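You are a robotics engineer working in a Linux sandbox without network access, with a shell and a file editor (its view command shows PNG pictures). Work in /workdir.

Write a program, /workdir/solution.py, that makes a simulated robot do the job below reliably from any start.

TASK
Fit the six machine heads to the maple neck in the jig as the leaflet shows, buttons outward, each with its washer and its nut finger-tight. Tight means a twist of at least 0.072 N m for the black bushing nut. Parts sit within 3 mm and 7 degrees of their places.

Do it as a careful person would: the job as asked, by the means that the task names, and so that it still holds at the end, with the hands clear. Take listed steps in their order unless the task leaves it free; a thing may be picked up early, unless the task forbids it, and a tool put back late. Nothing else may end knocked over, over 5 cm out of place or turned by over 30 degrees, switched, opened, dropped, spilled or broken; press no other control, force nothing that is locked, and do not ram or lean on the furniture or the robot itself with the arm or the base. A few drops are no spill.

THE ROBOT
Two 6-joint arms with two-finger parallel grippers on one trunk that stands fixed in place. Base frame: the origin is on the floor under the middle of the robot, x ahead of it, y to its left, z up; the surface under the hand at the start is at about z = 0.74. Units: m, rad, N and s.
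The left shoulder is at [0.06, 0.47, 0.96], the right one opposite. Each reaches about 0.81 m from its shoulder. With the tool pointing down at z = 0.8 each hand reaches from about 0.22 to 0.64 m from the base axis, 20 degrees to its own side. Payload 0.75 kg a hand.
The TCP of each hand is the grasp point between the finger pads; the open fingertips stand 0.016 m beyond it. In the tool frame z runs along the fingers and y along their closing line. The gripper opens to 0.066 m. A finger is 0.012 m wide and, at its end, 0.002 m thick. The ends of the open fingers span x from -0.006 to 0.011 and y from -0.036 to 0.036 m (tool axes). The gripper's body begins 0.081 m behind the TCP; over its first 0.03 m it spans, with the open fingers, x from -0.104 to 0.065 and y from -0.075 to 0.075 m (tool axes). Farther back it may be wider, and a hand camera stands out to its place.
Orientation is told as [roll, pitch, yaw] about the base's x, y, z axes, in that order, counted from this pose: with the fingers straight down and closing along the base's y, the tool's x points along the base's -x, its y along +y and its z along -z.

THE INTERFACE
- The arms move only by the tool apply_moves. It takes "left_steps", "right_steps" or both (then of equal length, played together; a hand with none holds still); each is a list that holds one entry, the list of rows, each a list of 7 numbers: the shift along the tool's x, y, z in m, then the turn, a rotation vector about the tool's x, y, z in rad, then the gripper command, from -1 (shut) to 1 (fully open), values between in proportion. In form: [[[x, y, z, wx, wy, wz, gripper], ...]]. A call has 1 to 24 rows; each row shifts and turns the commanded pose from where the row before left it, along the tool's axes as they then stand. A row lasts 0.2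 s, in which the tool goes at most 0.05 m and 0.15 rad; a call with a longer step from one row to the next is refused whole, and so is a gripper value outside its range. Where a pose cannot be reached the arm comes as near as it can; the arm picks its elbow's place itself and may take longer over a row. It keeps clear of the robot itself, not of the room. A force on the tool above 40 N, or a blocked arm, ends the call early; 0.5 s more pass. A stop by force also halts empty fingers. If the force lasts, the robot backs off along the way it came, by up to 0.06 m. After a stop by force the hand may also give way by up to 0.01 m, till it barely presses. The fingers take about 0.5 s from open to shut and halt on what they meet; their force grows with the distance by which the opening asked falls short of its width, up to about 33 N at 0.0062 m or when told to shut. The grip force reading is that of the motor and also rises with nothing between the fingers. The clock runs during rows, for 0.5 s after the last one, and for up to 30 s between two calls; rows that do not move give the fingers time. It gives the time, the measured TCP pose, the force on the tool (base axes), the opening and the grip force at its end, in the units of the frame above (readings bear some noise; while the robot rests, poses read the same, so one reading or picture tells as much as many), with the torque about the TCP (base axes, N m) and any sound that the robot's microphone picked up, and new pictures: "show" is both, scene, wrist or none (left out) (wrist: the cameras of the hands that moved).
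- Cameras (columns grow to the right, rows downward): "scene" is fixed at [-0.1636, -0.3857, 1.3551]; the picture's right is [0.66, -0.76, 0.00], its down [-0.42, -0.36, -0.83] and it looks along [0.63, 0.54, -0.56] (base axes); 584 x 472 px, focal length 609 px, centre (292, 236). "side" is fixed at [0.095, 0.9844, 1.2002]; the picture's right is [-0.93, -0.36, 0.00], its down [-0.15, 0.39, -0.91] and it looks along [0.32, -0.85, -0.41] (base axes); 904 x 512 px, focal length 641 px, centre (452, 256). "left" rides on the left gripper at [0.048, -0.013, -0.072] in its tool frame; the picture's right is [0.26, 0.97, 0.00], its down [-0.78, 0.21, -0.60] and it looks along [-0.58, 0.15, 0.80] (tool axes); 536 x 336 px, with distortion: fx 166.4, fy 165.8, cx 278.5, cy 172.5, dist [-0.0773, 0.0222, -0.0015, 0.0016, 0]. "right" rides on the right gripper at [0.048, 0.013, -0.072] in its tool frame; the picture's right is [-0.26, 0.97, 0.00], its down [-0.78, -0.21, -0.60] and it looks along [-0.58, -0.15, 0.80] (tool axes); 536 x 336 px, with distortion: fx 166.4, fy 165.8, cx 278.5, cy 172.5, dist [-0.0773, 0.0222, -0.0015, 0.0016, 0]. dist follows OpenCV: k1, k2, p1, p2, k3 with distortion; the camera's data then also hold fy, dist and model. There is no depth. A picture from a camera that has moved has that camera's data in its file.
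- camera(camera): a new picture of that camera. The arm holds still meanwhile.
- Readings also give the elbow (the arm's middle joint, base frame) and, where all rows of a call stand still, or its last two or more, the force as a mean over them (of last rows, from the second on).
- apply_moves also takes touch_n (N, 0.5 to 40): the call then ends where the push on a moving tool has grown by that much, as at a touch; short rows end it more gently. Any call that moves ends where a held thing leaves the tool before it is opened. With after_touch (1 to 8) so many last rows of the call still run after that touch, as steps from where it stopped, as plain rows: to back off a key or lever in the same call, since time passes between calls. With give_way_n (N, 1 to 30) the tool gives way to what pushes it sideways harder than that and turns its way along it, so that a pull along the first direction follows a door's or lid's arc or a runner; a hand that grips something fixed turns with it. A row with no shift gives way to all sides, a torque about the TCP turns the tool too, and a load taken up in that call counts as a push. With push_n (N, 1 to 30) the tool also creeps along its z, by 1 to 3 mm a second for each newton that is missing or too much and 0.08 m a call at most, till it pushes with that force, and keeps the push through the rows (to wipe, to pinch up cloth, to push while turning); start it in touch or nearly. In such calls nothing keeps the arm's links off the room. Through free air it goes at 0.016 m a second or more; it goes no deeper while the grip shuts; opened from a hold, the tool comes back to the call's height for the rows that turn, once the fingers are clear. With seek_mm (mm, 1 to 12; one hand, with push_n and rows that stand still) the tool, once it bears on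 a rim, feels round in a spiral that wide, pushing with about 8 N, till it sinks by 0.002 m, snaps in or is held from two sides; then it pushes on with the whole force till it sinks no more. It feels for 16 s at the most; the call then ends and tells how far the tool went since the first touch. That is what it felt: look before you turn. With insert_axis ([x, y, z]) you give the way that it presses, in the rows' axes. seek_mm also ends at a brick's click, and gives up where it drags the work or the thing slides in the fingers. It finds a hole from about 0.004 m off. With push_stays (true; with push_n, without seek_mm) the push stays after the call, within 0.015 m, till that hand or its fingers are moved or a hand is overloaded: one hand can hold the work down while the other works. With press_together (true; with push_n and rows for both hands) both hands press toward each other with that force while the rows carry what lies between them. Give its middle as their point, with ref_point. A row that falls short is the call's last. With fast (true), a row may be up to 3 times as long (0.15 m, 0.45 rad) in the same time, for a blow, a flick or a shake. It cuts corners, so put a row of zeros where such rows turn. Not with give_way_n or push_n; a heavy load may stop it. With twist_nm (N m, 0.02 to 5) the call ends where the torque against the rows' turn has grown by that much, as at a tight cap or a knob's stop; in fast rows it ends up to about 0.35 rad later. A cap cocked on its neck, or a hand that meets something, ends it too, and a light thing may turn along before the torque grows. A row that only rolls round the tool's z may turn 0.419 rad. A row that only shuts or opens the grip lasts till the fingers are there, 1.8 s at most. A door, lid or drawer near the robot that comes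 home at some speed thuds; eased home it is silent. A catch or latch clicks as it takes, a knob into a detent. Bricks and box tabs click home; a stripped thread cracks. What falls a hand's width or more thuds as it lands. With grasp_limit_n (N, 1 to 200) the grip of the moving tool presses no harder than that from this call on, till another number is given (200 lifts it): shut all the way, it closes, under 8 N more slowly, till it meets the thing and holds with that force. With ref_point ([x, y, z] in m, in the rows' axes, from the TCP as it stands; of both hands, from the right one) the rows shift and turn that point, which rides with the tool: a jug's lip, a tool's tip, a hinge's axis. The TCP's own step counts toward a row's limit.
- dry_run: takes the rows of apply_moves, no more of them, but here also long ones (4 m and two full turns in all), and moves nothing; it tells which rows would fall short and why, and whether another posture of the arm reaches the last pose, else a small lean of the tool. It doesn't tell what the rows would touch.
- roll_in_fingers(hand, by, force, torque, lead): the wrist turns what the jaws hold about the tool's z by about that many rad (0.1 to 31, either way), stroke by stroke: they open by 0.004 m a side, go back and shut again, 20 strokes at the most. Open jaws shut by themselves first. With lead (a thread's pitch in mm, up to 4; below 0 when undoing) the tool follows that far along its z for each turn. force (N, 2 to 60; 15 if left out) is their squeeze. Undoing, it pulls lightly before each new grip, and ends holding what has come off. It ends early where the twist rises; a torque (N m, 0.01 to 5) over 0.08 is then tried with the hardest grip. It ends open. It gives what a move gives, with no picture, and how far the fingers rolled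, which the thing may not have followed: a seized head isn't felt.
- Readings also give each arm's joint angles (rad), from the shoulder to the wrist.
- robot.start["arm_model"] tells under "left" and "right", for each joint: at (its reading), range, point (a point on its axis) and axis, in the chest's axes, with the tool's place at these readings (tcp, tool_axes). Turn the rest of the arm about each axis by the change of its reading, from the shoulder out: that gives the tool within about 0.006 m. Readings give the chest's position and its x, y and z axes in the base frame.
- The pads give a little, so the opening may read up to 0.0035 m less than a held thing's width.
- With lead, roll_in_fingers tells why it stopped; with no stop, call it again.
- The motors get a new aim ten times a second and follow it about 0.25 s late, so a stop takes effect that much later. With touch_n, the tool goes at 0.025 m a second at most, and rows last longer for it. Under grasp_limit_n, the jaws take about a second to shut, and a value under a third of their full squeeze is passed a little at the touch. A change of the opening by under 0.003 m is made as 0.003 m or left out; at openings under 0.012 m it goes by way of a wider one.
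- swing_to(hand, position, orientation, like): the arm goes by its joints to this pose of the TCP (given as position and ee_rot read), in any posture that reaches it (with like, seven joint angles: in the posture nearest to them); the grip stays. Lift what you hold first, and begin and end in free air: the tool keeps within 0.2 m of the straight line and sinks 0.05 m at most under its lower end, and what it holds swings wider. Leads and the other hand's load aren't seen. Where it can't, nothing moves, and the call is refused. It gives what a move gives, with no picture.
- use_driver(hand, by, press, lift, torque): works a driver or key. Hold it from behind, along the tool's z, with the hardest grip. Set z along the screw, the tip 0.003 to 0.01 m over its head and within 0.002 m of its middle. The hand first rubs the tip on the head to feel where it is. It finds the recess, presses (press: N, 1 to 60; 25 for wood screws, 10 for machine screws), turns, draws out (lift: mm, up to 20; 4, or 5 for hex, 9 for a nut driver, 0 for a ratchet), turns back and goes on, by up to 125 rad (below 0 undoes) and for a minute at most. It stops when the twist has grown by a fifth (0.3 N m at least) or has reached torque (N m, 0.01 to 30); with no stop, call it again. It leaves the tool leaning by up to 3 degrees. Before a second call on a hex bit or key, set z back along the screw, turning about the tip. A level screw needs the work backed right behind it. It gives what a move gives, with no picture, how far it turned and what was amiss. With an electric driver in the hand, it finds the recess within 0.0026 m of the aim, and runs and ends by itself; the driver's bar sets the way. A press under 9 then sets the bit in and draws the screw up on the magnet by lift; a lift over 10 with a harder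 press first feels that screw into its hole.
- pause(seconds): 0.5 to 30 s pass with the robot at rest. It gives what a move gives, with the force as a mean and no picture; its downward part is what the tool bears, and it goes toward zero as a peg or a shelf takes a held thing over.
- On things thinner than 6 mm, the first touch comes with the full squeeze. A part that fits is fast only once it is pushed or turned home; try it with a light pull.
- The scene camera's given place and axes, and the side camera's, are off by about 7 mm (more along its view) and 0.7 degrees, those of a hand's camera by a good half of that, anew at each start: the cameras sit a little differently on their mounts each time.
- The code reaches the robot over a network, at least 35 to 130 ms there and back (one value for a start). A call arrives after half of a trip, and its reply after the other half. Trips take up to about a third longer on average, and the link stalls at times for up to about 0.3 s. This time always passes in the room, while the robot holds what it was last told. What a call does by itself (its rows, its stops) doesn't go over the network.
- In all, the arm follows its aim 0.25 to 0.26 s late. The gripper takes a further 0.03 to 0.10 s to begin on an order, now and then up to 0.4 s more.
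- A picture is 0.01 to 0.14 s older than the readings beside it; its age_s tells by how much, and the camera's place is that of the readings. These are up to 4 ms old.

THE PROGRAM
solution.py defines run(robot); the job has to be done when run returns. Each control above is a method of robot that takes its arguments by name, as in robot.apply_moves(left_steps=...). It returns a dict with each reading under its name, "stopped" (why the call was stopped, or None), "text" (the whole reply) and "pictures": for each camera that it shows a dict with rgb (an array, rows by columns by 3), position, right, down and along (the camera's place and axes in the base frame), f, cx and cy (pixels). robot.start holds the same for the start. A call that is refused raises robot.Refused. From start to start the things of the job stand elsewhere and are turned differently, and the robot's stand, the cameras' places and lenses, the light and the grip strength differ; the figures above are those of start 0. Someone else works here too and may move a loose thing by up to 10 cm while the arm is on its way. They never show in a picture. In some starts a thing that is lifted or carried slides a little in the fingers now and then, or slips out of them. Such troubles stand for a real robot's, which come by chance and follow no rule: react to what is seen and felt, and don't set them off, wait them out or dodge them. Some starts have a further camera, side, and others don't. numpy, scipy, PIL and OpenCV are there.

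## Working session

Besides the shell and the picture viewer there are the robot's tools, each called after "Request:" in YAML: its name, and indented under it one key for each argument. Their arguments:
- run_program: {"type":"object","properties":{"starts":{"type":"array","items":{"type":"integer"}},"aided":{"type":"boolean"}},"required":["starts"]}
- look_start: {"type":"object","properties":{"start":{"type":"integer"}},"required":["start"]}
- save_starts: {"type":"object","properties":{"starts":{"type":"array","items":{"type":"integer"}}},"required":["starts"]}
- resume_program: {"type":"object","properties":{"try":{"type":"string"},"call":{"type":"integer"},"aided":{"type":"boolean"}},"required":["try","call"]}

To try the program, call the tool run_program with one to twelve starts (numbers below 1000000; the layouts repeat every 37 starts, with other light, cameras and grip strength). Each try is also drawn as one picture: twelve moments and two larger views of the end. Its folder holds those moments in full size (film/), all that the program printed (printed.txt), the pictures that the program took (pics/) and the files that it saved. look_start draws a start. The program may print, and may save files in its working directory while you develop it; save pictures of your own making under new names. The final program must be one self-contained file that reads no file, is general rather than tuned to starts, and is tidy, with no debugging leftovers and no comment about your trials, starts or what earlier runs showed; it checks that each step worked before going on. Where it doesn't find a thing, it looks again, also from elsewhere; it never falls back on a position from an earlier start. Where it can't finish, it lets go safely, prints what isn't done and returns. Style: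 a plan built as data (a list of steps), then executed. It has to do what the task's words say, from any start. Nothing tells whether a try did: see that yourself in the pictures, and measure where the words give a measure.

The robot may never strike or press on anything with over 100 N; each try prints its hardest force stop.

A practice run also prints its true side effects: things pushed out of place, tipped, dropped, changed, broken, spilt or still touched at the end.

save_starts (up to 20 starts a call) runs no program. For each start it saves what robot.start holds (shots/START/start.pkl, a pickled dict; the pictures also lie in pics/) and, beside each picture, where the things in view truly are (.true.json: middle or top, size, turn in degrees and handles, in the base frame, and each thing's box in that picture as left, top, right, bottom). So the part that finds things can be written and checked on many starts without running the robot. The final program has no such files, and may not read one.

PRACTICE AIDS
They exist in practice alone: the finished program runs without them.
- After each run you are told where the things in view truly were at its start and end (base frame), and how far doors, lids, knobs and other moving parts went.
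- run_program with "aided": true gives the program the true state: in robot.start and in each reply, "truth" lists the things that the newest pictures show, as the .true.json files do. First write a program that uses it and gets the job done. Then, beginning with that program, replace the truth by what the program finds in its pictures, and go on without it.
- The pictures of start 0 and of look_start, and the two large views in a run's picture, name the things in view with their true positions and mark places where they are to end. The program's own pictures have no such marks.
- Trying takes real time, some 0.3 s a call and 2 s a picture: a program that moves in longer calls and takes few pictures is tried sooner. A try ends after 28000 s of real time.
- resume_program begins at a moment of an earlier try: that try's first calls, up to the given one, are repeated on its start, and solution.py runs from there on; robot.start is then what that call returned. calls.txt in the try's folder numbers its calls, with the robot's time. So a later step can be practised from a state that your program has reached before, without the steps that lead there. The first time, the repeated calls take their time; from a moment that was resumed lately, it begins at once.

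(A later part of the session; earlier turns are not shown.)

```bash
cd /workdir; cat src/g_job.py
```

```text
# ------------------------------------------------------------------------------------ finding and carrying

SEATS = [frame(pocket - np.sign(pocket[0]) * np.array([2 * MM, 0, 0]) + POCKET_FLOOR * UP, rot_z(0.0 if pocket[0] > 0 else np.pi))
         for pocket in POCKETS]
POSTS = [seat[:3, 3] * [1, 1, 0] for seat in SEATS]
NECK_HOME = frame(REST_TOP * UP)
MISSEATED = [frame(4 * MM * UP, rot_z(yaw)) for yaw in np.arange(-20, 21, 5) * DEG] + [
    frame(2 * MM * UP + 1.5 * MM * along(way), rot(-lean * along(way + np.pi / 2))) for way in np.arange(8) * np.pi / 4 for lean in (0.15, 0.25)]
SURVEY = [(-0.13, 0.6), (-0.13, 0.44), (0.05, 0.4), (-0.13, 0.28), (0.05, 0.18), (-0.13, 0.12), (-0.13, -0.02), (-0.13, -0.14), (0.06, -0.12)]
BENCH_X, BENCH_Y = np.arange(-0.25, 0.17, 1.25 * MM), np.arange(-0.23, 0.69, 1.25 * MM)
SPOTS = [np.array([x, y, 0.0]) for x in (-0.13, -0.115, -0.1) for y in np.arange(-0.15, 0.4, 0.015)]
RELAY_PRICE, KERB_X = 3.0, -0.1
TURNING_HEIGHT, NUT_OPENING, TIGHTENING_GRIP, LEAD = 42.5 * MM, 23 * MM, 27, MM / (2 * np.pi)
START_STEPS, STROKE_STEPS = (2, 4, 8, 12), (2, 4, 6, 8, 16, 24)


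def blocks_of(part):
    return [apply(part.pose, piece.corners) for piece in part.kind.pieces if not piece.hole]


def footprint(kind, pose):
    return np.vstack(blocks_of(Part(kind, pose))) * [1, 1, 0]


def apart(a, b):
    return np.hypot(*(a - b)[:2])


def finger_blocks(view):
    return [apply(view.tips, finger_corners(view.width, side, 0.04)) for side in (-1, 1)]


def lowest_tip(arm):
    return min(apply(arm.pose, finger_corners(arm.width, side)[:4])[:, 2].min() for side in (-1, 1))


def hand_heading(pose):
    return heading_of(np.cross(pose[:3, 1], UP))


def tilt_index(pose):
    return np.abs(TILTS - np.arccos(min(1.0, -pose[2, 2]))).argmin()


class Job(Cell):
    """What is known of the parts, and the steps that fit them."""

    def __init__(self, robot):
        super().__init__(robot)
        self.loose, self.fitted, self.neck = [], {}, None
        self.hand = None            # the arm that holds a small part, the part and its pose in the fingers
        self.trail = []             # the way that the hand has come with the neck
        self.misses = []            # the places and headings of grips that failed
        self.doubts = 0             # above zero while the heads in the plate need another look

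    def ground(self, *without, more=()):
        trunk = apply(self.arms[0].base, slab(-0.1, 0.175, -0.7, 0.7, 0.84))
        parts = [part for part in [*self.loose, *self.fitted.values(), self.neck, *more] if part and part not in without]
        return Ground(FIXTURES + [trunk] + [block for part in parts for block in blocks_of(part)])

    def lacking(self, kind):
        return len(POSTS) - sum(part.kind is kind for part in [*self.loose, *self.fitted.values()])

    def loose_in(self, views, ys, keen=True):
        seen = find_parts(views, BENCH_X, ys, self.ground(*self.loose, *self.fitted.values()), keen)
        return [part for part in seen if all(apart(part.place, done.place) > 0.012 for done in self.fitted.values())]

    def note(self, parts):
        """Keep the best sightings, and no more of a kind than there can be."""
        self.loose = []
        for part in distinct(parts):
            self.loose += [part] * (self.lacking(part.kind) > 0)

    def survey(self, kinds=(HEAD, WASHER, NUT)):
        """Look over the bench, and again from elsewhere while parts of these kinds are lacking."""
        views, self.views, self.loose = self.views, [], []
        for shift, swing in ((0.0, 0.0), (0.07, 0.6), (-0.04, -0.6)):
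            views += [self.look_at([x, y + shift, 0], swing=swing) for x, y in SURVEY]
            if self.neck is None:
                self.find_neck(views)
            self.note(self.loose_in(views, BENCH_Y, keen=swing != 0) + self.loose)
            log('survey', [self.lacking(kind) for kind in (HEAD, WASHER, NUT)], [(p.kind.name[-4:], mm(p.place), round(p.quality, 2), 'leans' * int(p.leans)) for p in self.loose if p.quality < 0.9 or p.leans or p.floor])
            dump_views(views)
            if all(self.lacking(kind) <= 0 for kind in kinds):
                return

    def look_round(self, place):
        """Look again at the bench round `place`, and take what is seen there for what was known."""
        views = [self.look_at(np.clip(place * [1, 1, 0] + [0, y, 0], [-0.13, -0.14, 0], [0.06, 0.6, 0])) for y in (-0.06, 0.06)]
        seen = self.loose_in(views, BENCH_Y[np.abs(BENCH_Y - place[1]) < 0.2])
        self.note(seen + [part for part in self.loose if apart(part.place, place) > 0.05 and not any(covers(other, part.place) for other in seen)])
        log('looked round', mm(place), [self.lacking(kind) for kind in (HEAD, WASHER, NUT)], [(p.kind.name[-4:], mm(p.place), round(p.quality, 2), 'leans' * int(p.leans)) for p in seen if apart(p.place, place) < 0.12])

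    def free_spots(self, kind, ground, count=6):
        """Clear places on the bench that both hands reach well."""
        room = np.vstack([prism(ring(radius), 0) for radius in (0, 8, 15, 22 if kind is HEAD else 18)])
        spots = sorted(SPOTS, key=lambda spot: max(np.linalg.norm(spot - arm.root) for arm in self.arms) + 0.05 * min(ground.crowding(spot + room), 99))
        chosen = []
        for spot in spots:
            if all(np.linalg.norm(spot - other) > 0.028 for other in chosen):
                chosen.append(spot)
        return chosen[:count]

    def ways_to_take(self, parts):
        """The costs of all grips, by arm and part; those that have failed before cost more."""
        taking = {(arm, part): taking_costs(arm, part, ground) for part in parts for ground in [self.ground(part)] for arm in self.arms}
        for ((_, part), costs), (place, heading) in itertools.product(taking.items(), self.misses):
            costs += (apart(part.place, place) < 0.012) * (1.0 + 2.0 * (np.abs(wrap(HEADINGS - heading)) < 25 * DEG))
        return taking

    def relays(self, kind, taking, target=None, leaving=None):
        """Carries to free spots, with the cost of getting the part from there to `target` counted in."""
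        ground = self.ground()
        for spot in self.free_spots(kind, ground):
            there = {arm: grip_costs(arm, kind, spot, ground) for arm in self.arms}
            for yaw in HEADINGS[::2] if kind is HEAD else [0.0]:
                laid = Part(kind, frame(spot, rot_z(yaw)))
                onward = cheapest([best_carry(arm, laid, there[arm], target, leaving[arm]) for arm in self.arms]).cost if leaving else 0.0
                first = cheapest([best_carry(arm, part, costs, laid.pose, there[arm]) for (arm, part), costs in taking.items()])
                yield first._replace(cost=first.cost + onward + RELAY_PRICE + ground.crowding(footprint(kind, laid.pose)))

    def plan_carry(self, kind, target, leaving):
        """The best way to get a loose part to `target`; it may first lead to a spot where the part is handed over or turned."""
        if not any(part.kind is kind for part in self.loose):
            self.survey([kind])
        parts = [part for part in self.loose if part.kind is kind]
        taking = self.ways_to_take([part for part in parts if part.floor > RAIL_TOP + 2 * MM] or parts)
        options = [Carry(np.inf, *[None] * 6)]
        options += [best_carry(arm, part, costs, target, leaving[arm]) for (arm, part), costs in taking.items()
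                    if not part.leans and not (kind is HEAD and part.floor > 0)]
        if taking and cheapest(options).cost > RELAY_PRICE + min(costs.min() for costs in leaving.values()) + 1.0:
            options += self.relays(kind, taking, target, leaving)
        carry = cheapest(options)
        if carry.cost == np.inf:
            self.loose = [part for part in self.loose if part.kind is not kind]
            raise Setback(f"no {kind.name} is found within reach")
        return carry

    def fetch(self, kind, target, leaving):
        """Pick up a part that is to go to the pose `target`; gives the axes that the part is to have there."""
        for _ in range(4):
            carry = self.plan_carry(kind, target, leaving)
            goal = self.pick_up(carry)
            if np.array_equal(carry.target, target[:3, 3]):
                return goal[:3, :3]
            self.lay_down(goal)
        raise Setback(f"the {kind.name} does not come within reach")

    def make_room(self):
        """Move parts that the filled jig would shut in to free spots."""
        heads, neck = [Part(HEAD, seat) for seat in SEATS], Part(NECK, NECK_HOME)
        for part in [part for part in self.loose if part.place[0] > KERB_X]:
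            later = self.ground(part, more=heads) if part.kind is HEAD else self.ground(part, self.neck, more=heads + [neck])
            if min(taking_costs(arm, part, later).min() for arm in self.arms) > 2.0:
                carry = cheapest(self.relays(part.kind, self.ways_to_take([part])))
                if carry.cost < np.inf:
                    self.lay_down(self.pick_up(carry))

    def relocate(self, part, view, radius=7 * MM):
        model = HEAD_ON_PLATE if part.kind is HEAD and part.floor > 0 else part.kind
        score, pose = seek(view, Part(model, part.pose), radius, (-0.1, 0.0, 0.1) if model.period else (0.0,))
        found = fit_part([view], Part(model, pose), ON_BENCH * [1, 1, 0.2, 1, 1, 1])
        log('  hover', mm(found.place - part.place), round(score, 2), round(found.quality, 2), tru(view.arm, part.kind.name, part.place))
        if found.quality < 0.5:
            self.misses.append((part.place.copy(), hand_heading(view.tips)))
            self.look_round(part.place)
            raise Setback(f"the {part.kind.name} is not where it was")
        part.pose, part.quality = found.pose, found.quality

    def touch_down(self, arm, goal, start=-1.5 * MM, look=False):
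        """Lower the fingertips toward `goal`, from `start` above it, until they come no lower."""
        arm.move(shifted(goal, start * UP), stride=0.002, free=False)
        push = 3 * MM
        for _ in range(20):
            before = arm.pose[2, 3] - goal[2, 3]
            arm.move(shifted(goal, (before - push) * UP), stride=0.002, free=False, rest=1, look=look)
            log('  touch', mm(arm.pose[:3, 3] - goal[:3, 3]), np.round(arm.efforts(), 1))
            if arm.pose[2, 3] - goal[2, 3] > before - 0.4 * MM:
                if before < 2.5 * MM or push > 5 * MM:
                    return
                push = 6 * MM
            elif before < -5 * MM:
                return

    def pick_up(self, carry):
        """Grip and lift the part; gives the pose that it is to have at the carry's target."""
        arm, part, yaw = carry.arm, carry.part, carry.part.yaw
        kind, grip = part.kind, GRIPS[part.kind.name]
        log('carry', kind.name, round(carry.cost, 1), arm.side, round(carry.tilt / DEG), round(carry.heading / DEG), round(wrap(carry.turn) / DEG), mm(part.place), mm(carry.target))
        if not part.leans and kind is not HEAD:
            part.pose = frame(foothold(part), rot_z(yaw))

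        def goal():
            heading = carry.heading + (wrap(part.yaw - yaw) if kind is HEAD else wrap(part.yaw - carry.heading, kind.period) if kind is NUT else 0)
            return grip_pose(kind, apply(part.pose, grip.lowest * UP) - grip.lowest * UP if kind is HEAD else foothold(part), heading, carry.tilt)

        arm.opening = grip.opening
        above = self.snap(arm, shifted(goal(), (HOVER + 8 * MM * (kind is HEAD)) * UP))
        self.relocate(part, above)
        for height in (HOVER - 8 * MM, 10 * MM, 4 * MM):
            arm.move(shifted(goal(), height * UP), stride=0.005)
        if kind is HEAD:
            arm.move(goal(), stride=0.002, free=False)
        else:
            self.stand_astride(arm, part, goal, above)
        width = arm.grip(0.0, force=grip.force)
        log('  gripped', mm(width), mm((inverse(arm.pose) @ part.pose)[:3, 3]))
        if abs(width - grip.width) > 2 * MM:
            arm.grip(grip.opening)
            self.misses.append((part.place.copy(), carry.heading))
            self.look_round(part.place)
            raise Setback(f"the fingers missed the {kind.name}")
        held = inverse(arm.pose) @ (frame(part.place * [1, 1, 0] + part.floor * UP, rot_z(part.yaw)) if kind is not HEAD else part.pose)
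        self.loose.remove(part)
        self.hand = (arm, part, frame(held[:3, 3] * [1, 0, 1], held[:3, :3]))
        if kind is HEAD and part.floor == 0:
            arm.move(shifted(arm.pose, 15 * MM * UP), stride=0.005, rest=3, look=True)
            if not self.inspect(arm.seen()):
                raise Setback("the machine head does not sit well in the fingers")
        return frame(carry.target, rot_z(carry.turn + (yaw if kind is HEAD else part.yaw + wrap(carry.heading - hand_heading(arm.pose)))))

    def stand_astride(self, arm, part, goal, above):
        """Set the fingertips down on both sides of a flat part; `goal` gives their pose for the part as it is last seen."""
        for attempt in range(3):
            if attempt:
                arm.move(shifted(goal(), 5 * MM * UP), stride=0.003)
            arm.settle(shifted(goal(), 4 * MM * UP), across=1.0 * MM, height=2.5 * MM, turn=2 * DEG, tries=3)
            self.touch_down(arm, goal(), look=True)
            sight, rise = unit(part.place - above.pose[:3, 3]), np.clip(lowest_tip(arm) - part.floor, -3 * MM, 3 * MM)
            found = fit_part([arm.seen()], Part(part.kind, shifted(part.pose, sight * rise / sight[2])), ON_BENCH * [0.15, 0.15, 0.2, 1, 1, 0.2], spans=(2, 1.5, 1))
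            log('  near', mm(found.place - part.place), round(found.quality, 2))
            if found.quality > 0.6:
                part.pose, part.floor = found.pose, part.floor + rise
            miss = (inverse(goal()) @ arm.pose)[:3, 3]
            if abs(miss[0]) < 1.6 * MM * -goal()[2, 2] and abs(miss[1]) < 2.5 * MM and arm.pose[2, 3] < goal()[2, 3] + 1.5 * MM:
                return

    def check_grip(self):
        arm, part, _ = self.hand
        if arm.width < GRIPS[part.kind.name].width - 3.6 * MM:
            raise Setback(f"the {part.kind.name} slipped out of the fingers")

    def inspect(self, view):
        """Tells whether the view shows the held part well; if so, takes its pose in the fingers from there."""
        self.check_grip()
        arm, part, held = self.hand
        spread = np.r_[1.5 * MM, 0.1 * MM, 0.5 * MM, 0.02, 0.2 if part.kind is WASHER else 0.03, 0.03]
        slides = [(0, 0), (-3, 0), (3, 0), (-6, 0), (6, 0)] + [(x, z) for z in (2, 4) for x in (0, -3, 3) if part.kind is not WASHER]
        best = Part(part.kind, view.tips @ held)
        for x, z in slides:
            seen = fit_part([view], Part(part.kind, view.tips @ shifted(held, [x * MM, 0, z * MM])), spread, axes=view.tips[:3, :3], hidden_by=finger_blocks(view))
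            best = seen if seen.quality > best.quality + 0.1 else best
            if best.quality > 0.75:
                break
        log('  in hand', mm((inverse(view.tips) @ best.pose - held)[:3, 3]), np.round(rotvec(view.tips[:3, :3].T @ best.pose[:3, :3] @ held[:3, :3].T) / DEG), round(best.quality, 2), mm(arm.width), mm(best.place), tru(arm, part.kind.name, best.place))
        if best.quality > 0.62:
            seen = inverse(view.tips) @ best.pose
            self.hand = (arm, part, frame(seen[:3, 3], held[:3, :3]) if part.kind is WASHER else seen)
        return best.quality > 0.62

    def holding_at(self, pose, rise=0.0):
        """The fingertips' pose that has the held part `rise` above `pose`."""
        return shifted(pose @ inverse(self.hand[2]), rise * UP)

    def carried(self):
        return self.hand[0].pose @ self.hand[2]

    def headroom(self, goal):
        """The least height at which the held part goes to the fingertip pose `goal`. Flat parts go low, as they roll if they fall far."""
        (arm, part, _), ground = self.hand, self.ground()
        for height in (0.032, 0.05, 0.078) if part.kind is not HEAD else ():
            way = arm.arc(arm.joints_for(self.within_reach(arm, shifted(goal, (height - goal[2, 3]) * UP))), height)
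            way = np.linspace([arm.q, *way[:-1]], way, 4).reshape(-1, 6)
            poses = [shifted(pose, (max(height, pose[2, 3]) - 0.014 - pose[2, 3]) * UP) for pose in map(arm.pose_at, way)]
            if not any(ground.crowding(apply(pose, hand_points(0.02))) for pose in poses):
                return height
        return TRAVEL_HEIGHT

    def bring(self, pose):
        """Carry the held part to `pose`; gives a view of it there."""
        goal = self.holding_at(pose)
        view = self.snap(self.hand[0], goal, height=self.headroom(goal))
        self.check_grip()
        return view

    def let_go(self, pose):
        self.check_grip()
        (arm, part, _), self.hand = self.hand, None
        arm.grip(GRIPS[part.kind.name].opening)
        return Part(part.kind, pose, 1.0)

    def lay_down(self, pose):
        """Set the held part on the bench; where it may hang lower than known, the hand feels its way down."""
        arm, part, _ = self.hand
        sure = self.inspect(self.bring(shifted(pose, (0.032 if part.kind is HEAD else 0.02) * UP))) or part.kind is not HEAD
        if sure:
            arm.move(self.holding_at(pose, 5 * MM), stride=0.005)
        self.touch_down(arm, self.holding_at(pose), -1.5 * MM if sure else 0.024)
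        self.loose.append(self.let_go(frame(self.carried()[:3, 3] * [1, 1, 0], rot_z(heading_of(self.carried()[:, 0])))))
        self.rise(arm, 0.075)
        if not sure:
            self.look_round(pose[:3, 3])

    def put_aside(self):
        """Lay the held part on a free spot."""
        (arm, part, held), ground, options = self.hand, self.ground(), []
        for spot in self.free_spots(part.kind, ground):
            for cost, heading in zip(grip_costs(arm, part.kind, spot, ground)[tilt_index(inverse(held))], HEADINGS):
                pose = frame(spot, rot_z(heading - hand_heading(inverse(held))))
                options.append((cost + min(ground.crowding(footprint(part.kind, pose)), 20), pose))
        self.lay_down(cheapest(options)[1])

    def recover(self):
        """After a setback: put down what is held, and look for what has fallen."""
        if self.trail:
            self.take_neck_back()
        if self.hand and self.hand[0].width > 3 * MM:
            self.put_aside()
        if self.hand:
            (arm, part, _), self.hand = self.hand, None
            place = arm.pose[:3, 3]
            log('LOST', part.kind.name, mm(place), tru(arm, part.kind.name, place))
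            self.doubts += part.kind is HEAD
            arm.grip(GRIPS[part.kind.name].opening)
            self.look_round(place)

    def stand_clear(self):
        for arm in sorted(self.arms, key=lambda arm: -arm.pose[2, 3]):
            arm.grip(max(arm.opening, NUT_OPENING))
            self.park(arm)

    # Machine heads.

    def sight_seat(self, seat, view):
        """See that the held head has not slid; gives the seat where the arm's readings have it."""
        arm, _, held = self.hand
        seat = shifted(seat, apply(inverse(view.register()), seat[:3, 3]) - seat[:3, 3])
        seen = fit_part([view], Part(HEAD_ON_PLATE, view.tips @ held), np.r_[[0.4 * MM] * 3, [0.01] * 3], (2, 1.5, 1), hidden_by=finger_blocks(view))
        log('  at seat', mm(seat[:3, 3]), round(seen.quality, 2), mm((inverse(view.tips) @ seen.pose - held)[:3, 3]), mm(arm.width), tru(arm, 'head', seen.place))
        if seen.quality < 0.25:
            raise Setback("the machine head has slid in the fingers")
        return seat

    def lower_head(self, seat):
        """Work the held head into its pocket, down to the floor."""
        def sunk():
            log('   ', mm(untwist(inverse(seat) @ self.carried()) * [1, 1, 1, .0573, .0573, .0573]), np.round(arm.efforts(), 1), tru(arm, 'head', seat[:3, 3]))
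            return self.carried()[2, 3] < seat[2, 3] + 1.3 * MM

        arm = self.hand[0]
        for radius, turn in ((2.0 * MM, 0.0), (2.0 * MM, 1.5 * DEG), (3.0 * MM, -1.5 * DEG)):
            aim = seat @ frame(axes=rot_z(turn))
            arm.move(self.holding_at(aim, 7.5 * MM), stride=0.004)
            arm.settle(self.holding_at(aim, 6.5 * MM), across=0.4 * MM, height=1.5 * MM, turn=0.7 * DEG)
            sunk()
            arm.move(self.holding_at(aim, -0.5 * MM), stride=0.0015, free=False)
            if sunk():
                return
            drift = np.clip((self.carried() - aim)[:3, 3] * [1, 1, 0], -2.5 * MM, 2.5 * MM)
            arm.stir(self.holding_at(aim, -0.5 * MM), aim[:3, 3], spiral(radius) - drift)
            sunk()
            arm.move(self.holding_at(aim, -1.5 * MM), stride=0.002, free=False)
            if sunk():
                return
        raise Setback("the machine head does not go into its pocket")

    def check_heads(self):
        """Look at the plate with both hands; a head that is not down in its pocket counts as loose again."""
        swing = 0.5 * ((self.doubts % 3) - 1)
        views = [self.look_at(PLATE_TOP * UP, 0.17, swing, arm) for arm in sorted(self.arms, key=lambda arm: arm in self.parked)]
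        for view in views:
            view.register()

        def shows(model, seat):
            others = [block for head in self.fitted.values() if head.pose is not seat for block in blocks_of(head)]
            quality = fit_part(views, Part(model, seat), np.r_[0.4 * MM, 0.4 * MM, 0.1 * MM, 0.003, 0.003, 0.02], (2, 1.5, 1), hidden_by=others).quality
            log('  shows', model.name, mm(seat[:2, 3]), round(quality, 2), tru(views[-1].arm, 'head', seat[:3, 3] * [1.7, 1, 3])) if quality < 0.85 else 0
            return quality > 0.63

        amiss = [key for key, head in self.fitted.items() if not shows(HEAD_IN_POCKET, head.pose)]
        for key in amiss:
            seat = self.fitted[key].pose
            head = best_of([(views, Part(HEAD_ON_PLATE, seat @ way)) for way in MISSEATED], np.r_[2 * MM, 2 * MM, MM, 0.04, 0.04, 0.1], 6 * MM)
            log('  amiss', key, mm(untwist(inverse(seat) @ head.pose)), round(head.quality, 2))
            if head.quality > SURE and (head.place[2] > POCKET_FLOOR + MM or head.pose[2, 2] < np.cos(4 * DEG)):
                del self.fitted[key]
                self.loose.append(Part(HEAD, head.pose, head.quality, head.place[2]))
            elif shows(EMPTY_POCKET, seat):
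                del self.fitted[key]
                self.look_round(seat[:3, 3])
        self.doubts = (self.doubts + 1) * bool(amiss)
        if amiss:
            raise Setback("a machine head does not sit in its pocket")

    def seat_head(self, rank):
        """The pockets are filled from the farthest to the nearest, so that no hand has to reach over a post."""
        index = sorted(range(len(SEATS)), key=lambda k: -np.linalg.norm(POSTS[k] - self.nearer(POSTS[k]).root))[rank]
        if (HEAD.name, index) not in self.fitted:
            seat, ground = SEATS[index], self.ground(*[part for part in self.loose if part.floor > RAIL_TOP + 2 * MM])
            self.fetch(HEAD, seat, {arm: grip_costs(arm, HEAD, seat[:3, 3], ground) for arm in self.arms})
            self.lower_head(self.sight_seat(seat, self.bring(shifted(seat, 0.032 * UP))))
            self.fitted[HEAD.name, index], self.doubts = self.let_go(seat), 1
        if self.doubts:
            self.check_heads()
```

```bash
cd /workdir; cat src/h_neck.py src/i_posts.py src/j_run.py; cat devtools.py
```

```text
    # The neck is too heavy for an outstretched arm, so one end of it always stays propped.

    def find_neck(self, views):
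        """Tells whether the views show the neck: on the bench, with its heel on the rest, or on the machine heads."""
        score, pose = spot_neck(views, np.arange(-0.07, 0.33, 2 * MM), np.arange(-0.4, 0.4, 2 * MM))
        tip, prop = apply(pose, [[0, NECK_TIP, 0], [0, (REST_FRONT - pose[1, 3]) / pose[1, 1], 0]])
        guesses = [lying(tip, prop + REST_TOP * (abs(prop[0]) < 0.045) * UP, NECK_TIP)] * (score > 0.5) + [NECK_HOME] * (len(self.fitted) >= len(POSTS))
        for guess in guesses:
            neck = fit_neck(views, guess, np.r_[5 * MM, 5 * MM, 2 * MM, 0.005, 0.01, 0.05])
            log('neck', round(score, 2), mm(untwist(neck.pose)), round(neck.quality, 2))
            if neck.quality > 0.65:
                self.neck = neck
                return True
        return False

    def neck_is_down(self):
        return self.neck is not None and np.linalg.norm(self.neck.place - NECK_HOME[:3, 3]) < 4 * MM

    def look_for_neck(self):
        places = [apply(self.neck.pose, [-0.02, 0.03, 0])] * bool(self.neck) + [np.array([0.1, y, 0]) for y in (0.05, -0.08, 0.18)]
        if not any(self.find_neck([self.look_at(place, 0.22, arm=self.arms[0] if place[1] > 0 else None)]) for place in places):
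            raise Setback("the neck is not in sight")

    def grasp_neck(self, arm, hold):
        arm.opening = FULL_OPENING
        view = self.snap(arm, shifted(self.neck.pose @ hold, 0.045 * UP))
        seen = fit_part([view], self.neck, np.r_[5 * MM, 5 * MM, 2 * MM, 0.002, 0.002, 0.01], (8, 6, 4, 3, 2), axes=self.neck.pose[:3, :3], trace=neck_outlines)
        log('hover', mm(untwist(inverse(self.neck.pose @ frame(hold[:3, 3])) @ seen.pose @ frame(hold[:3, 3]))), round(seen.quality, 2))
        if seen.quality < 0.5:
            raise Setback("the neck is not where it was")
        self.neck.pose = shifted(self.neck.pose, (seen.pose @ hold - self.neck.pose @ hold)[:3, 3] * [1, 1, 0.5])
        goal = self.neck.pose @ hold
        for height in (25 * MM, 8 * MM):
            arm.move(shifted(goal, height * UP), stride=0.005)
        arm.move(goal, stride=0.002, free=False)
        width = arm.grip(0.0, force=200)
        log('gripped', mm(width), mm(arm.pose[:3, 3] - goal[:3, 3]))
        if not 0.036 < width < 0.06:
            self.release_neck(arm)
            raise Setback("the fingers missed the neck")

    def carry_neck(self, arm, hold, pose, prop, stride=0.008, free=True):
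        self.trail.append((arm.pose, arm.load))
        arm.load = borne(hold[1, 3], prop)
        stopped = arm.move(pose @ hold, stride=stride, free=free)
        log('  carried', mm(arm.pose[:3, 3] - (pose @ hold)[:3, 3]), mm(rotvec(arm.pose[:3, :3] @ (pose @ hold)[:3, :3].T)), np.round(arm.efforts(), 1), round(np.linalg.norm(arm.reply['left_ft_force'])), mm(arm.width), stopped)
        if stopped or np.linalg.norm((arm.pose - pose @ hold)[:3, 3]) > 0.014 or arm.width < 0.036:
            raise Setback("the neck did not follow")

    def take_neck_back(self):
        arm, self.doubts = self.arms[0], 1
        for pose, load in self.trail[::-1]:
            if arm.width > 0.036:
                arm.move(pose, stride=0.008)
                arm.load = load
        self.release_neck(arm)

    def release_neck(self, arm):
        arm.load, self.trail = 0.0, []
        arm.move(arm.pose)
        arm.grip(FULL_OPENING)
        self.rise(arm, 0.1)

    def heel_rests(self):
        self.look_for_neck()
        return abs(apply(self.neck.pose, [0, REST_BACK - self.neck.place[1], 0])[0]) < 0.025

    def rest_heel(self):
        arm = self.arms[0]
        if not self.neck_is_down() and not self.heel_rests():
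            hold = best_hold(arm, self.ground(self.neck), (0.44, 0.48, 0.52), np.arange(0, 41, 8), heel_course(self.neck.pose))
            self.grasp_neck(arm, hold)
            for pose, prop, _ in heel_course(self.neck.pose)[1:]:
                self.carry_neck(arm, hold, pose, prop)
            self.neck.pose = pose
            self.release_neck(arm)
            if not self.heel_rests():
                raise Setback("the heel is not on the rest")

    def watch_headstock(self, eye, guess):
        view = eye.look()
        spread = np.r_[8 * MM, 8 * MM, 8 * MM, 0.01, 0.03, 0.03]
        best = Part(NECK, guess)
        for x, y in itertools.product((0, -4 * MM, 4 * MM, -9 * MM, 9 * MM), repeat=2):
            seen = fit_part([view], Part(NECK, shifted(guess, [x, y, 0])), spread, (5, 4, 3, 2, 1.5), trace=functools.partial(neck_outlines, reach=0.15))
            best = max(best, seen, key=lambda part: part.quality)
            if best.quality > 0.75:
                break
        log('  seen', mm(untwist(best.pose)), 'expected', mm(best.place - guess[:3, 3]), round(best.quality, 2), tru(eye, 'neck', best.place))
        if best.quality < 0.45:
            raise Setback("the headstock is not in sight")
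        return best.pose

    def lower_neck(self):
        """Lift the headstock over the posts and thread it down, while the other hand's camera watches."""
        arm, eye = self.arms
        if self.neck_is_down():
            return
        hold = best_hold(arm, self.ground(self.neck), (0.17, 0.2, 0.23), np.arange(20, 41, 5), headstock_course(self.neck.pose))
        self.grasp_neck(arm, hold)
        self.trail.append((arm.pose, 0.0))
        hold = inverse(self.neck.pose) @ arm.pose
        eye.opening = 4 * MM
        self.travel(eye, self.vantage(eye, np.array([0.01, 0.0, 0.075]), 0.18, -0.5, aside=0.15), height=0.15, yields=False)
        for pose, prop, _ in headstock_course(self.neck.pose)[1:]:
            self.carry_neck(arm, hold, pose, prop)
            if abs(pose[0, 3]) < 0.01:
                seen = self.watch_headstock(eye, arm.pose @ inverse(hold))
                hold = inverse(seen) @ arm.pose
        for height in (0.07, 0.066, 0.066, 0.056, 0.05, 0.04, 0.03, 0.021):
            pose = lying([0, 0, height], [apply(seen, [0, REST_BACK, 0])[0], REST_BACK, REST_TOP])
            self.carry_neck(arm, hold, pose, REST_BACK, stride=0.003, free=height > POST_TOP)
            if height > POST_TOP:
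                arm.settle(pose @ hold, across=0.6 * MM, turn=0.5 * DEG, tries=4)
            for radius in (1.5 * MM, 2.5 * MM, None):
                seen = self.watch_headstock(eye, arm.pose @ inverse(hold))
                hold = inverse(seen) @ arm.pose
                if height > POST_TOP or seen[2, 3] < max(height, REST_TOP) + 4.5 * MM:
                    break
                if radius is None:
                    raise Setback("the posts do not enter the holes")
                log('  shake', height)
                arm.move(*[shifted(pose @ hold, radius * along(t) - 2 * MM * UP) for t in np.linspace(0, 4 * np.pi, 20)], pose @ hold, free=False)
        self.neck = Part(NECK, NECK_HOME)
        self.release_neck(arm)

    def align_neck(self):
        """See that the neck lies down on the heads, and nudge its heel to the middle of the rest."""
        arm = self.arms[0]
        for _ in range(4):
            views = [self.look_at([0, y, WASHER_SEAT], 0.19) for y in (0.0, 0.22, 0.45)]
            neck = fit_neck(views, NECK_HOME, np.r_[4 * MM, 4 * MM, 3 * MM, 0.005, 0.01, 0.03])
            middle = apply(neck.pose, [0, 0.24, 0])
            log('aligned?', mm(untwist(neck.pose)), mm(middle), round(neck.quality, 2), tru(views[-1].arm, 'neck', middle))
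            self.neck, straight = neck if neck.quality > 0.6 else None, lying(neck.place, [0, REST_BACK, REST_TOP])
            if not self.neck_is_down():
                raise Setback("the neck does not lie on the machine heads")
            if abs(middle[0]) < 1.5 * MM:
                self.neck = Part(NECK, NECK_HOME)
                return
            hold = best_hold(arm, self.ground(neck), (0.4, 0.44, 0.48), np.arange(0, 41, 8), [(neck.pose, 0.0, False), (straight, 0.0, False)])
            self.grasp_neck(arm, hold)
            goal = shifted(arm.pose, ((straight - neck.pose) @ hold)[:3, 3] * [1, 0, 0])
            arm.move(goal, stride=0.002)
            arm.settle(goal, across=1.0 * MM, height=3 * MM, turn=2 * DEG, tries=5)
            self.release_neck(arm)
        raise Setback("the heel does not stay in the middle of the rest")

    # Washers and nuts.

    def post_costs(self, kind, index, height):
        """For each arm, the cost of each tilt and heading of the hand with a part `height` up the post."""
        ground = self.ground(*[self.fitted.get((each.name, index)) for each in (HEAD, WASHER, NUT)])
        return {arm: grip_costs(arm, kind, POSTS[index] + height * UP, ground) for arm in self.arms}

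    def slip_over(self, pose):
        """Pass the held ring over the post at `pose` and centre it there, clear above the threaded sleeve."""
        arm = self.hand[0]
        if self.carried()[0, 3] < -0.06:
            kerb = self.holding_at(shifted(pose, [KERB_X - pose[0, 3], 0, 0.03]))
            self.travel(arm, kerb, height=self.headroom(kerb))
        self.inspect(self.bring(shifted(pose, (POST_TOP + 17 * MM) * UP)))
        for _ in range(3):
            arm.move(self.holding_at(pose, POST_TOP + 6 * MM), stride=0.004)
            arm.settle(self.holding_at(pose, POST_TOP + 5 * MM), across=0.8 * MM, height=2.5 * MM, turn=1.5 * DEG, tries=6)
            arm.move(self.holding_at(pose, ROUND_POST + MM), stride=0.003, free=False)
            log('  over', mm((self.carried() - pose)[:3, 3]), np.round(arm.efforts(), 1))
            arm.settle(self.holding_at(pose, ROUND_POST), across=0.45 * MM, turn=1.0 * DEG, tries=6)
            log('  centred', mm((self.carried() - pose)[:3, 3]), np.round(arm.efforts(), 1), mm(arm.width))
            self.check_grip()
            if self.carried()[2, 3] < POST_TOP - 2 * MM:
                return
            arm.move(self.holding_at(pose, POST_TOP + 16 * MM), stride=0.004)
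            self.inspect(arm.look())
        raise Setback("the post does not go through the hole")

    def seen_on_post(self, view, kind, index, height, doubt=0.3 * MM):
        """The part as the view shows it about `height` up the post."""
        shaft = [prism(ring(4.5), height / MM + kind.height / MM, 47.5) + POSTS[index], prism(ring(3.0), 47.5, 59) + POSTS[index]]
        spread = np.r_[0.7 * MM, 0.7 * MM, doubt, 0.02, 0.02, 0.3]
        tries = [fit_part([view], Part(kind, frame(POSTS[index] + height * UP, rot_z(yaw))), spread, (2, 1.5, 1), hidden_by=shaft * (kind is WASHER))
                 for yaw in ((0.0, 0.35, 0.7) if kind is NUT else (0.0,))]
        part = max(tries, key=lambda part: part.quality)
        log('  on post', kind.name, mm(part.place - POSTS[index]), round(part.yaw / DEG), round(part.quality, 2), tru(view.arm, kind.name, part.place))
        return part

    def press_washer(self, index):
        """Work a washer that hangs on the sleeve's shoulder down with the half-shut fingers; gives the arm and how low they came."""
        costs = self.post_costs(NUT, index, NUT_SEAT + MM)
        arm = min(self.arms, key=lambda arm: costs[arm].min())
        i, j = np.unravel_index(costs[arm].argmin(), costs[arm].shape)
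        pose = grip_pose(NUT, POSTS[index], HEADINGS[j], TILTS[i])
        arm.opening = 12.5 * MM
        self.travel(arm, shifted(pose, (POST_TOP + 5 * MM) * UP), height=0.07)
        arm.move(shifted(pose, ROUND_POST * UP), stride=0.003)
        arm.settle(shifted(pose, ROUND_POST * UP), across=0.6 * MM, height=2.5 * MM, turn=2 * DEG, tries=6)
        arm.move(shifted(pose, (NUT_SEAT + 3 * MM) * UP), stride=0.002, free=False)
        arm.move(*[shifted(pose, 1.5 * MM * along(t) + (NUT_SEAT + MM) * UP) for t in np.linspace(0, 4 * np.pi, 16)], shifted(pose, NUT_SEAT * UP), free=False)
        height = (arm.pose - pose)[2, 3]
        log('  pressed', mm((arm.pose - pose)[:3, 3]), np.round(arm.efforts(), 1))
        arm.move(shifted(pose, ROUND_POST * UP), stride=0.003, free=False)
        arm.opening = GRIPS[WASHER.name].opening
        return arm, height

    def fit_washer(self, index):
        seat, arm, height = frame(POSTS[index] + WASHER_SEAT * UP), None, np.inf
        if (WASHER.name, index) not in self.fitted:
            axes = self.fetch(WASHER, seat, self.post_costs(WASHER, index, THREAD_START))
            arm = self.hand[0]
            self.slip_over(frame(POSTS[index], axes))
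            self.fitted[WASHER.name, index] = self.let_go(seat)
        for _ in range(3):
            if arm:
                self.rise(arm, 0.075)
                if self.seen_on_post(arm.look(), WASHER, index, WASHER_SEAT).quality > (0.7 if height > NUT_SEAT + 2 * MM else 0.5):
                    return
            arm, height = self.press_washer(index)
        if self.seen_on_post(self.look_at(seat[:3, 3], 0.13), WASHER, index, WASHER_SEAT).quality < 0.5:
            del self.fitted[WASHER.name, index]
            raise Setback("the washer does not lie on the headstock")

    def start_nut(self, index):
        """Set a nut on the sleeve and turn it until a light pull shows that the thread has it."""
        if (NUT.name, index) in self.fitted:
            return
        poses = self.post_costs(NUT, index, THREAD_START - 2 * MM)
        strokes = {arm: np.array([stroke_costs(costs, steps) + 6 / steps for steps in START_STEPS]) for arm, costs in poses.items()}
        axes = self.fetch(NUT, frame(POSTS[index] + NUT_SEAT * UP), {arm: costs.min(0) for arm, costs in strokes.items()})
        arm, first = self.hand[0], frame(POSTS[index], axes)
        hand = self.holding_at(first)
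        stroke = START_STEPS[strokes[arm][:, tilt_index(hand), np.abs(wrap(HEADINGS - hand_heading(hand))).argmin()].argmin()] * HEADINGS[1]
        way = [first @ frame(axes=rot_z(-turn)) for turn in np.linspace(0, stroke, 2 + int(stroke / 0.08))]
        self.slip_over(first)
        arm.grip(0.0, force=200)
        where = lambda: (mm((self.carried() - first)[:3, 3]), np.round(arm.efforts(), 1), mm(arm.width))
        for radius in np.array([0, 1.2, 2.0, 1.2]) * MM:
            arm.move(self.holding_at(first, THREAD_START - 2.5 * MM), stride=0.002, free=False)
            if radius:
                arm.move(*[self.holding_at(shifted(first, radius * (1 - t / 16) * along(t)), THREAD_START - 2.5 * MM) for t in np.linspace(0, 4 * np.pi, 16)], free=False)
            log('  down', *where())
            arm.move(*[self.holding_at(pose, THREAD_START - 2.5 * MM) for pose in way], free=False)
            log('  turned', round(stroke / DEG), *where())
            low = arm.pose[2, 3]
            arm.move(self.holding_at(way[-1], THREAD_START + 4.5 * MM), stride=0.002, free=False)
            log('  pulled', *where())
            if arm.pose[2, 3] - low < 2.8 * MM and self.carried()[2, 3] < THREAD_START + 3 * MM:
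                arm.move(self.holding_at(way[-1], THREAD_START), stride=0.002, free=False)
                self.fitted[NUT.name, index] = self.let_go(shifted(way[-1], (THREAD_START - stroke * LEAD) * UP))
                return
            arm.move(*[self.holding_at(pose, THREAD_START + 5 * MM) for pose in way[::-1]])
            arm.settle(self.holding_at(first, THREAD_START + 5 * MM), across=0.45 * MM, tries=5)
        raise Setback("the thread does not take the nut")

    def tighten_nut(self, index):
        """Turn the nut down stroke by stroke, until the fingers begin to ride over its corners."""
        post, nut, step = POSTS[index] + TURNING_HEIGHT * UP, self.fitted[NUT.name, index], HEADINGS[1]
        price, arm, steps, i, j = cheapest([(costs.min(), arm, steps, *np.unravel_index(costs.argmin(), costs.shape))
                                            for arm, poses in self.post_costs(NUT, index, TURNING_HEIGHT).items()
                                            for steps in STROKE_STEPS for costs in [stroke_costs(poses, steps) + 16 / steps]])
        log('strokes', round(price, 1), arm.side, steps * 7.5, round(TILTS[i] / DEG), round(HEADINGS[j] / DEG))
        if price == np.inf:
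            raise Setback("the nut is out of reach")

        def at(turn):
            return grip_pose(NUT, post, HEADINGS[j] - turn, TILTS[i])

        def sweep(start, end):
            return [at(turn) for turn in np.linspace(start, end, 2 + int(abs(end - start) / 0.099))[1:]]

        arm.opening = NUT_OPENING
        self.travel(arm, shifted(at(0.0), 0.025 * UP), height=0.068)
        arm.move(at(0.0), stride=0.004)
        here, tight = 0.0, False
        for _ in range(int(8 * 2 * np.pi / (steps * step))):
            start = (HEADINGS[j] - nut.yaw + step) % NUT.period - step
            start = max(0.0, start) if start < (steps - 2) * step else 0.0
            arm.move(*sweep(here, start), free=False)
            miss = mm((arm.pose - at(start))[:3, 3])
            arm.settle(at(start), across=1.5 * MM, height=1.5 * MM, turn=2 * DEG, tries=4)
            miss2 = mm((arm.pose - at(start))[:3, 3])
            widths, here = [arm.grip(0.0, force=TIGHTENING_GRIP)], start
            free_run = start + (nut.place[2] - NUT_SEAT - 0.45 * MM) / LEAD
            ends = np.linspace(start, steps * step, 1 + max(1, round(steps - start / step)))[1:]
            for end in ends[(ends > free_run) | (ends == ends[-1])]:
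                arm.move(*sweep(here, end), free=False)
                widths, here = widths + [arm.width], end
                if widths[-1] > min(widths) + 0.55 * MM:
                    tight = 12 * MM < min(widths) < 13.7 * MM
                    break
            log(f'  {(THREAD_START - nut.place[2]) * 1000:.2f}', round(start / DEG), round(here / DEG), miss, miss2, mm((arm.pose - at(here))[:3, 3]), mm(widths)[:1], mm(widths)[1:][-4:], arm.reply[arm.side + '_torque'][2], arm.reply['stopped'] or '')
            arm.grip(NUT_OPENING)
            nut.pose = nut.pose @ frame((start - here) * LEAD * UP, rot_z(start - here))
            if tight:
                break
        self.rise(arm, 0.075)
        view = arm.look()
        low, high = (self.seen_on_post(view, NUT, index, height, 1.5 * MM) for height in (NUT_SEAT, NUT_SEAT + 4.5 * MM))
        seen = max(low, high, key=lambda part: part.quality)
        if not tight or seen.quality > 0.6 and seen.place[2] > NUT_SEAT + 2 * MM:
            nut.pose = seen.pose if seen.quality > 0.6 else nut.pose
            raise Setback("the nut is not tight on its washer")


# ------------------------------------------------------------------------------------------------ the plan

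Step = namedtuple("Step", "stage what action arguments", defaults=((),))
PLACES = range(len(POSTS))
PLAN = [Step("jig", "find the jig", Job.find_jig),
        Step("jig", "calibrate the arms on the jig", Job.calibrate),
        Step("parts", "find the parts", Job.survey),
        Step("room", "make room round the jig", Job.make_room),
        *[Step("neck", f"seat machine head {k + 1}", Job.seat_head, (k,)) for k in PLACES],
        Step("neck", "lay the heel on its rest", Job.rest_heel),
        Step("neck", "lower the neck over the posts", Job.lower_neck),
        Step("neck", "align the neck", Job.align_neck),
        *[Step(f"washer {k + 1}", f"fit washer {k + 1}", Job.fit_washer, (k,)) for k in PLACES],
        *[Step(f"nut {k + 1}", f"{verb} nut {k + 1}", action, (k,))
          for k in PLACES for verb, action in (("start", Job.start_nut), ("tighten", Job.tighten_nut))]]
ATTEMPTS = 8


def attempt(job, what, action, *arguments):
    """Tells whether the action went through."""
    try:
        action(job, *arguments)
    except (Setback, job.robot.Refused) as trouble:
        print(f"{what}: {trouble}")
        return False
    return True


def carry_out(job, plan):
    """Go through the plan; after a setback, take it up again where that step's stage begins. Gives the steps left undone."""
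    at, setbacks = 0, Counter()
    while at < len(plan):
        step = plan[at]
        if attempt(job, step.what, step.action, *step.arguments):
            at += 1
            continue
        setbacks[step.what] += 1
        if not any(attempt(job, "recover", Job.recover) for _ in range(3)) or setbacks[step.what] == ATTEMPTS:
            break
        at = [each.stage for each in plan].index(step.stage)
    return plan[at:]


def run(robot):
    job = Job(robot)
    undone = carry_out(job, PLAN)
    attempt(job, "stand clear", Job.stand_clear)
    print("Not done: " + ", ".join(step.what for step in undone) if undone else "All six machine heads are fitted.")
from scipy.optimize import least_squares
import pickle, time, os, sys, traceback
np.set_printoptions(precision=1, suppress=True, linewidth=200)
class FakeRobot:
    def __init__(self, start): self.start = start
def mm(v): return np.round(np.asarray(v) * 1000, 1).tolist()
def dump_view(v): return dict(rgb=v.rgb.astype(np.uint8), focal=v.focal, centre=v.centre, dist=v.dist, side=v.arm.side, q=v.q, width=v.width, pose=v.pose, tips=v.tips)
def load_view(d, arms=None):
    v = View.__new__(View); v.__dict__.update(d); v.arm = arms[d['side']] if arms else None; return v
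class Recorder:
    """wraps the robot, logs every call and reply"""
    def __init__(self, robot):
        self._r, self.start, self.Refused, self.n, self.last = robot, robot.start, robot.Refused, 0, robot.start
        self._f = open('log.pkl', 'wb'); pickle.dump(('start', {}, dict(robot.start)), self._f)
    def __getattr__(self, name):
        def call(**kw):
            r = getattr(self._r, name)(**kw); self.n += 1; self.last = r
            pickle.dump((name, kw, dict(r)), self._f); self._f.flush(); return r
        return call
def read_log(path):
    out = []
    with open(path + '/log.pkl', 'rb') as f:
        while True:
            try: out.append(pickle.load(f))
            except EOFError: return out
class Replay:
    class Refused(Exception): pass
    def __init__(self, path):
        self.log = read_log(path); self.last = self.start = self.log[0][2]; self.n = 0
    def __getattr__(self, name):
        def call(**kw):
            self.n += 1
            if self.n >= len(self.log): raise SystemExit('end of log')
            assert self.log[self.n][0] == name, (self.n, name)
            self.last = self.log[self.n][2]; return self.last
        return call
def things(reply):
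    T = reply['truth']; return T['things'] if isinstance(T, dict) else T
def dev_cell(robot, cal='/workdir/v/cal0.pkl'):
    c = Cell(robot)
    for a, (e, b) in zip(c.arms, pickle.load(open(cal, 'rb'))): a.errors, a.base = e, b
    return c
def true_of(c, T, word, near):
    t = min((t for t in T if word in t['name']), key=lambda t: np.hypot(*(np.array(t['centre'][:2]) - near)))
    return apply(c.arms[0].base, np.array(t['centre']) + [.0007, .0015, .0008]), t['yaw'] * DEG
ROBOT=[None]
def log(*a): print(f"[{getattr(ROBOT[0],'n',0)}]",*a)
def record(robot):
    if not isinstance(robot,Replay): robot=Recorder(robot)
    ROBOT[0]=robot; return robot
def save_state(job,name,quiet=False):
    d=dict(cal=[(a.errors,a.base,a.lead,a.opening) for a in job.arms],loose=[(p.kind.name,p.pose,p.floor) for p in job.loose],fitted={k:p.pose for k,p in job.fitted.items()},neck=job.neck and job.neck.pose,parked=[a.side for a in job.parked],model=job.robot.start['arm_model'],n=ROBOT[0].n)
    pickle.dump(d,open(name+".pkl","wb"));quiet or log("saved",name)
def load_state(robot,path):
    d=pickle.load(open(path,'rb'));robot.start.setdefault('arm_model',d['model']);job=Job(robot);K={k.name:k for k in(HEAD,WASHER,NUT)}
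    for a,c in zip(job.arms,d['cal']):a.errors,a.base,a.lead,a.opening=c
    job.loose=[Part(K[k],p,0,*f) for k,p,*f in d["loose"]];job.fitted={k:Part(K[k[0]],p) for k,p in d['fitted'].items()};job.neck=None if d['neck'] is None else Part(NECK,d['neck']);job.parked={a for a in job.arms if a.side in d['parked']}
    return job
def run_views(path,state):
    L=read_log(path);d=pickle.load(open(state,'rb'));R=FakeRobot(L[0][2]);R.start.setdefault('arm_model',d['model']);arms={};V={}
    for s,c in zip(('left','right'),d['cal']):
        a=Arm(R,s);a.errors,a.base=c[:2];arms[s]=a
    for n,(name,kw,r) in enumerate(L):
        if n and r.get('pictures') and 'left_position' in r:
            for s in r['pictures']:
                if s in arms: arms[s].read(r);V[n]=View(r['pictures'][s],arms[s])
    return V,L
def draw(view,parts,centre=None,half=40,scale=5,hidden_by=(),trace=None):
    c=view.project(parts[0].place if centre is None else centre).round().astype(int)
    pad=cv2.copyMakeBorder(view.rgb.astype(np.uint8),half*3,half*3,half*3,half*3,cv2.BORDER_CONSTANT);x0,y0=np.clip(c,-half,[536+half,336+half])+half*2
    im=cv2.resize(pad[y0:y0+2*half,x0:x0+2*half],None,fx=scale,fy=scale,interpolation=cv2.INTER_CUBIC)
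    for part,col in zip(parts,[(255,0,0),(0,255,0),(0,0,255),(255,0,255),(0,255,255),(255,255,0)]*3):
        for _,_,px,_ in (trace or outlines)(view,part.kind.pieces,part.pose,hidden_by):
            for p in px: cv2.circle(im,tuple(np.round((p-c+half+.5)*scale-.5).astype(int).tolist()),1,col,-1)
    return im
def tru(arm,word,near,r=None,off=(.0007,.0045,.0003)):
    r=r or arm.reply
    try:T=[t for t in things(r) if word in t['name']]
    except Exception: return None
    if not T:return None
    t=min(T,key=lambda t:np.linalg.norm(apply(arm.base,np.array(t['centre'])+off)-near))
    return mm(apply(arm.base,np.array(t['centre'])+off)),t['yaw'],t['tilt']

def dump_views(views):
    try:
        n=getattr(ROBOT[0],'n',0)
        if isinstance(ROBOT[0],Recorder): pickle.dump([dump_view(v) for v in views],open(f'views{n}.pkl','wb'))
    except Exception as e: print('dump',e)
```

```bash
cd /workdir; ls runs | grep 027; for s in 12 22; do echo ---- $s; grep -v '^\[' runs/027_start$s/printed.txt | grep -v '^ *\.*$' | cut -c1-150 | head -30; done; cat pr.sh; grep -n "did not follow" -B12 runs/027_start12/printed.txt | cut -c1-170 | head -60
```

```text
027_start11
027_start12
027_start17
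027_start20
027_start22
027_start23
027_start25
027_start27
027_start3
027_start31
027_start4
027_start7
---- 12
seat machine head 5: the fingers missed the machine head
seat machine head 6: no machine head is found within reach
seat machine head 6: the machine head has slid in the fingers
lay the heel on its rest: the neck did not follow
lay the heel on its rest: the neck did not follow
fit washer 6: the washer slipped out of the fingers
All six machine heads are fitted.
---- 22
seat machine head 3: the left arm was stopped on its way: stopped in row 1 (left hand): the force on the tool passed its limit at 40 N (the readings a
fit washer 2: the washer does not lie on the headstock
fit washer 2: the fingers missed the washer
fit washer 6: no washer is found within reach
fit washer 6: no washer is found within reach
fit washer 6: no washer is found within reach
fit washer 6: no washer is found within reach
fit washer 6: no washer is found within reach
fit washer 6: no washer is found within reach
fit washer 6: no washer is found within reach
fit washer 6: no washer is found within reach
Not done: fit washer 6, start nut 1, start nut 2, tighten nut 2, start nut 3, start nut 4, start nut 5, start nut 6, tighten nut 6
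#!/bin/bash
# pr.sh 027s7 from to [width]
r=$(echo $1 | sed 's/s/_start/'); sed 's/np.float64//g' runs/$r/printed.txt | awk -v a=$2 -v b=$3 '{if (match($0,/^\[[0-9]+\]/)) n=substr($0,2,RLENGTH-2)+0; if (n>=a && n<=b) print}' | grep -v '^ *\.$' | cut -c1-${4:-170}
112-[349]   shows machine head [-22.0, 42.0] 0.76 ([-38.0, 49.3, 34.5], 87.0, 0)
113-[349]   shows machine head [-22.0, 0.0] 0.81 ([-37.0, 6.3, 34.5], 90.0, 0)
114-[349]   shows machine head [-22.0, -42.0] 0.81 ([-38.1, -35.7, 34.5], 90.0, 0)
115-[349] == lay the heel on its rest 841
116-[351] neck 0.8 [142.3, 74.8, -0.5, -1.7, -5.7, 73.6] 1.0
117-[351] hold 0.15 0.48 0 0
118-[352] hover [2.2, -0.1, -0.7, 0.7, -0.1, -3.5] 0.91
119-[356] gripped 51.0 [0.5, -0.0, -3.5]
120-[357]   carried [-1.4, -0.4, -2.8] [-3.9, 1.5, 2.1] [-0.3  5.1  2.2] 10 51.0 None
121-[358]   carried [-0.7, -1.6, -1.1] [-0.4, -4.0, 0.7] [-0.6  4.9  0. ] 20 51.0 None
122-[359]   carried [0.5, -3.4, -0.8] [-3.4, 3.7, -0.5] [0.6 5.  2.1] 10 51.0 None
123-[360]   carried [53.4, -17.7, 5.2] [2.8, -3.4, -85.3] [-0.2 -0.2  1. ] 6 0.0 stopped in row 9 (left hand): the held thing left the tool; the commanded pose is now the
124:lay the heel on its rest: the neck did not follow
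--
126-[370]   shows machine head [22.0, 42.0] 0.85 ([38.0, 49.2, 34.5], -87.0, 0)
127-[370]   shows machine head [-22.0, 42.0] 0.79 ([-38.0, 49.3, 34.5], 87.0, 0)
128-[370]   shows machine head [-22.0, 0.0] 0.83 ([-37.0, 6.3, 34.5], 90.0, 0)
129-[370]   shows machine head [-22.0, -42.0] 0.84 ([-38.1, -35.7, 34.5], 90.0, 0)
130-[370] == lay the heel on its rest 888
131-[375] neck 0.82 [134.7, 88.8, -0.4, -3.2, -7.5, 104.0] 1.0
132-[375] hold 0.16 0.52 0 0
133-[377] hover [2.5, 0.0, -0.2, 0.8, -0.1, -3.7] 0.93
134-[381] gripped 53.1 [1.2, 1.0, -0.8]
135-[382]   carried [0.3, 0.5, -0.8] [-3.1, -2.6, 0.7] [-0.4  4.9  2.1] 9 52.9 None
136-[383]   carried [-1.7, 1.5, -0.3] [0.5, 5.2, 4.2] [-0.7  0.3  1.9] 13 52.9 None
137-[384]   carried [2.6, -0.3, 8.2] [2.9, -16.8, 4.0] [ 0.2  0.1 -0.9] 7 0.0 stopped in row 5 (left hand): the held thing left the tool; the commanded pose is now the me
138:lay the heel on its rest: the neck did not follow
```

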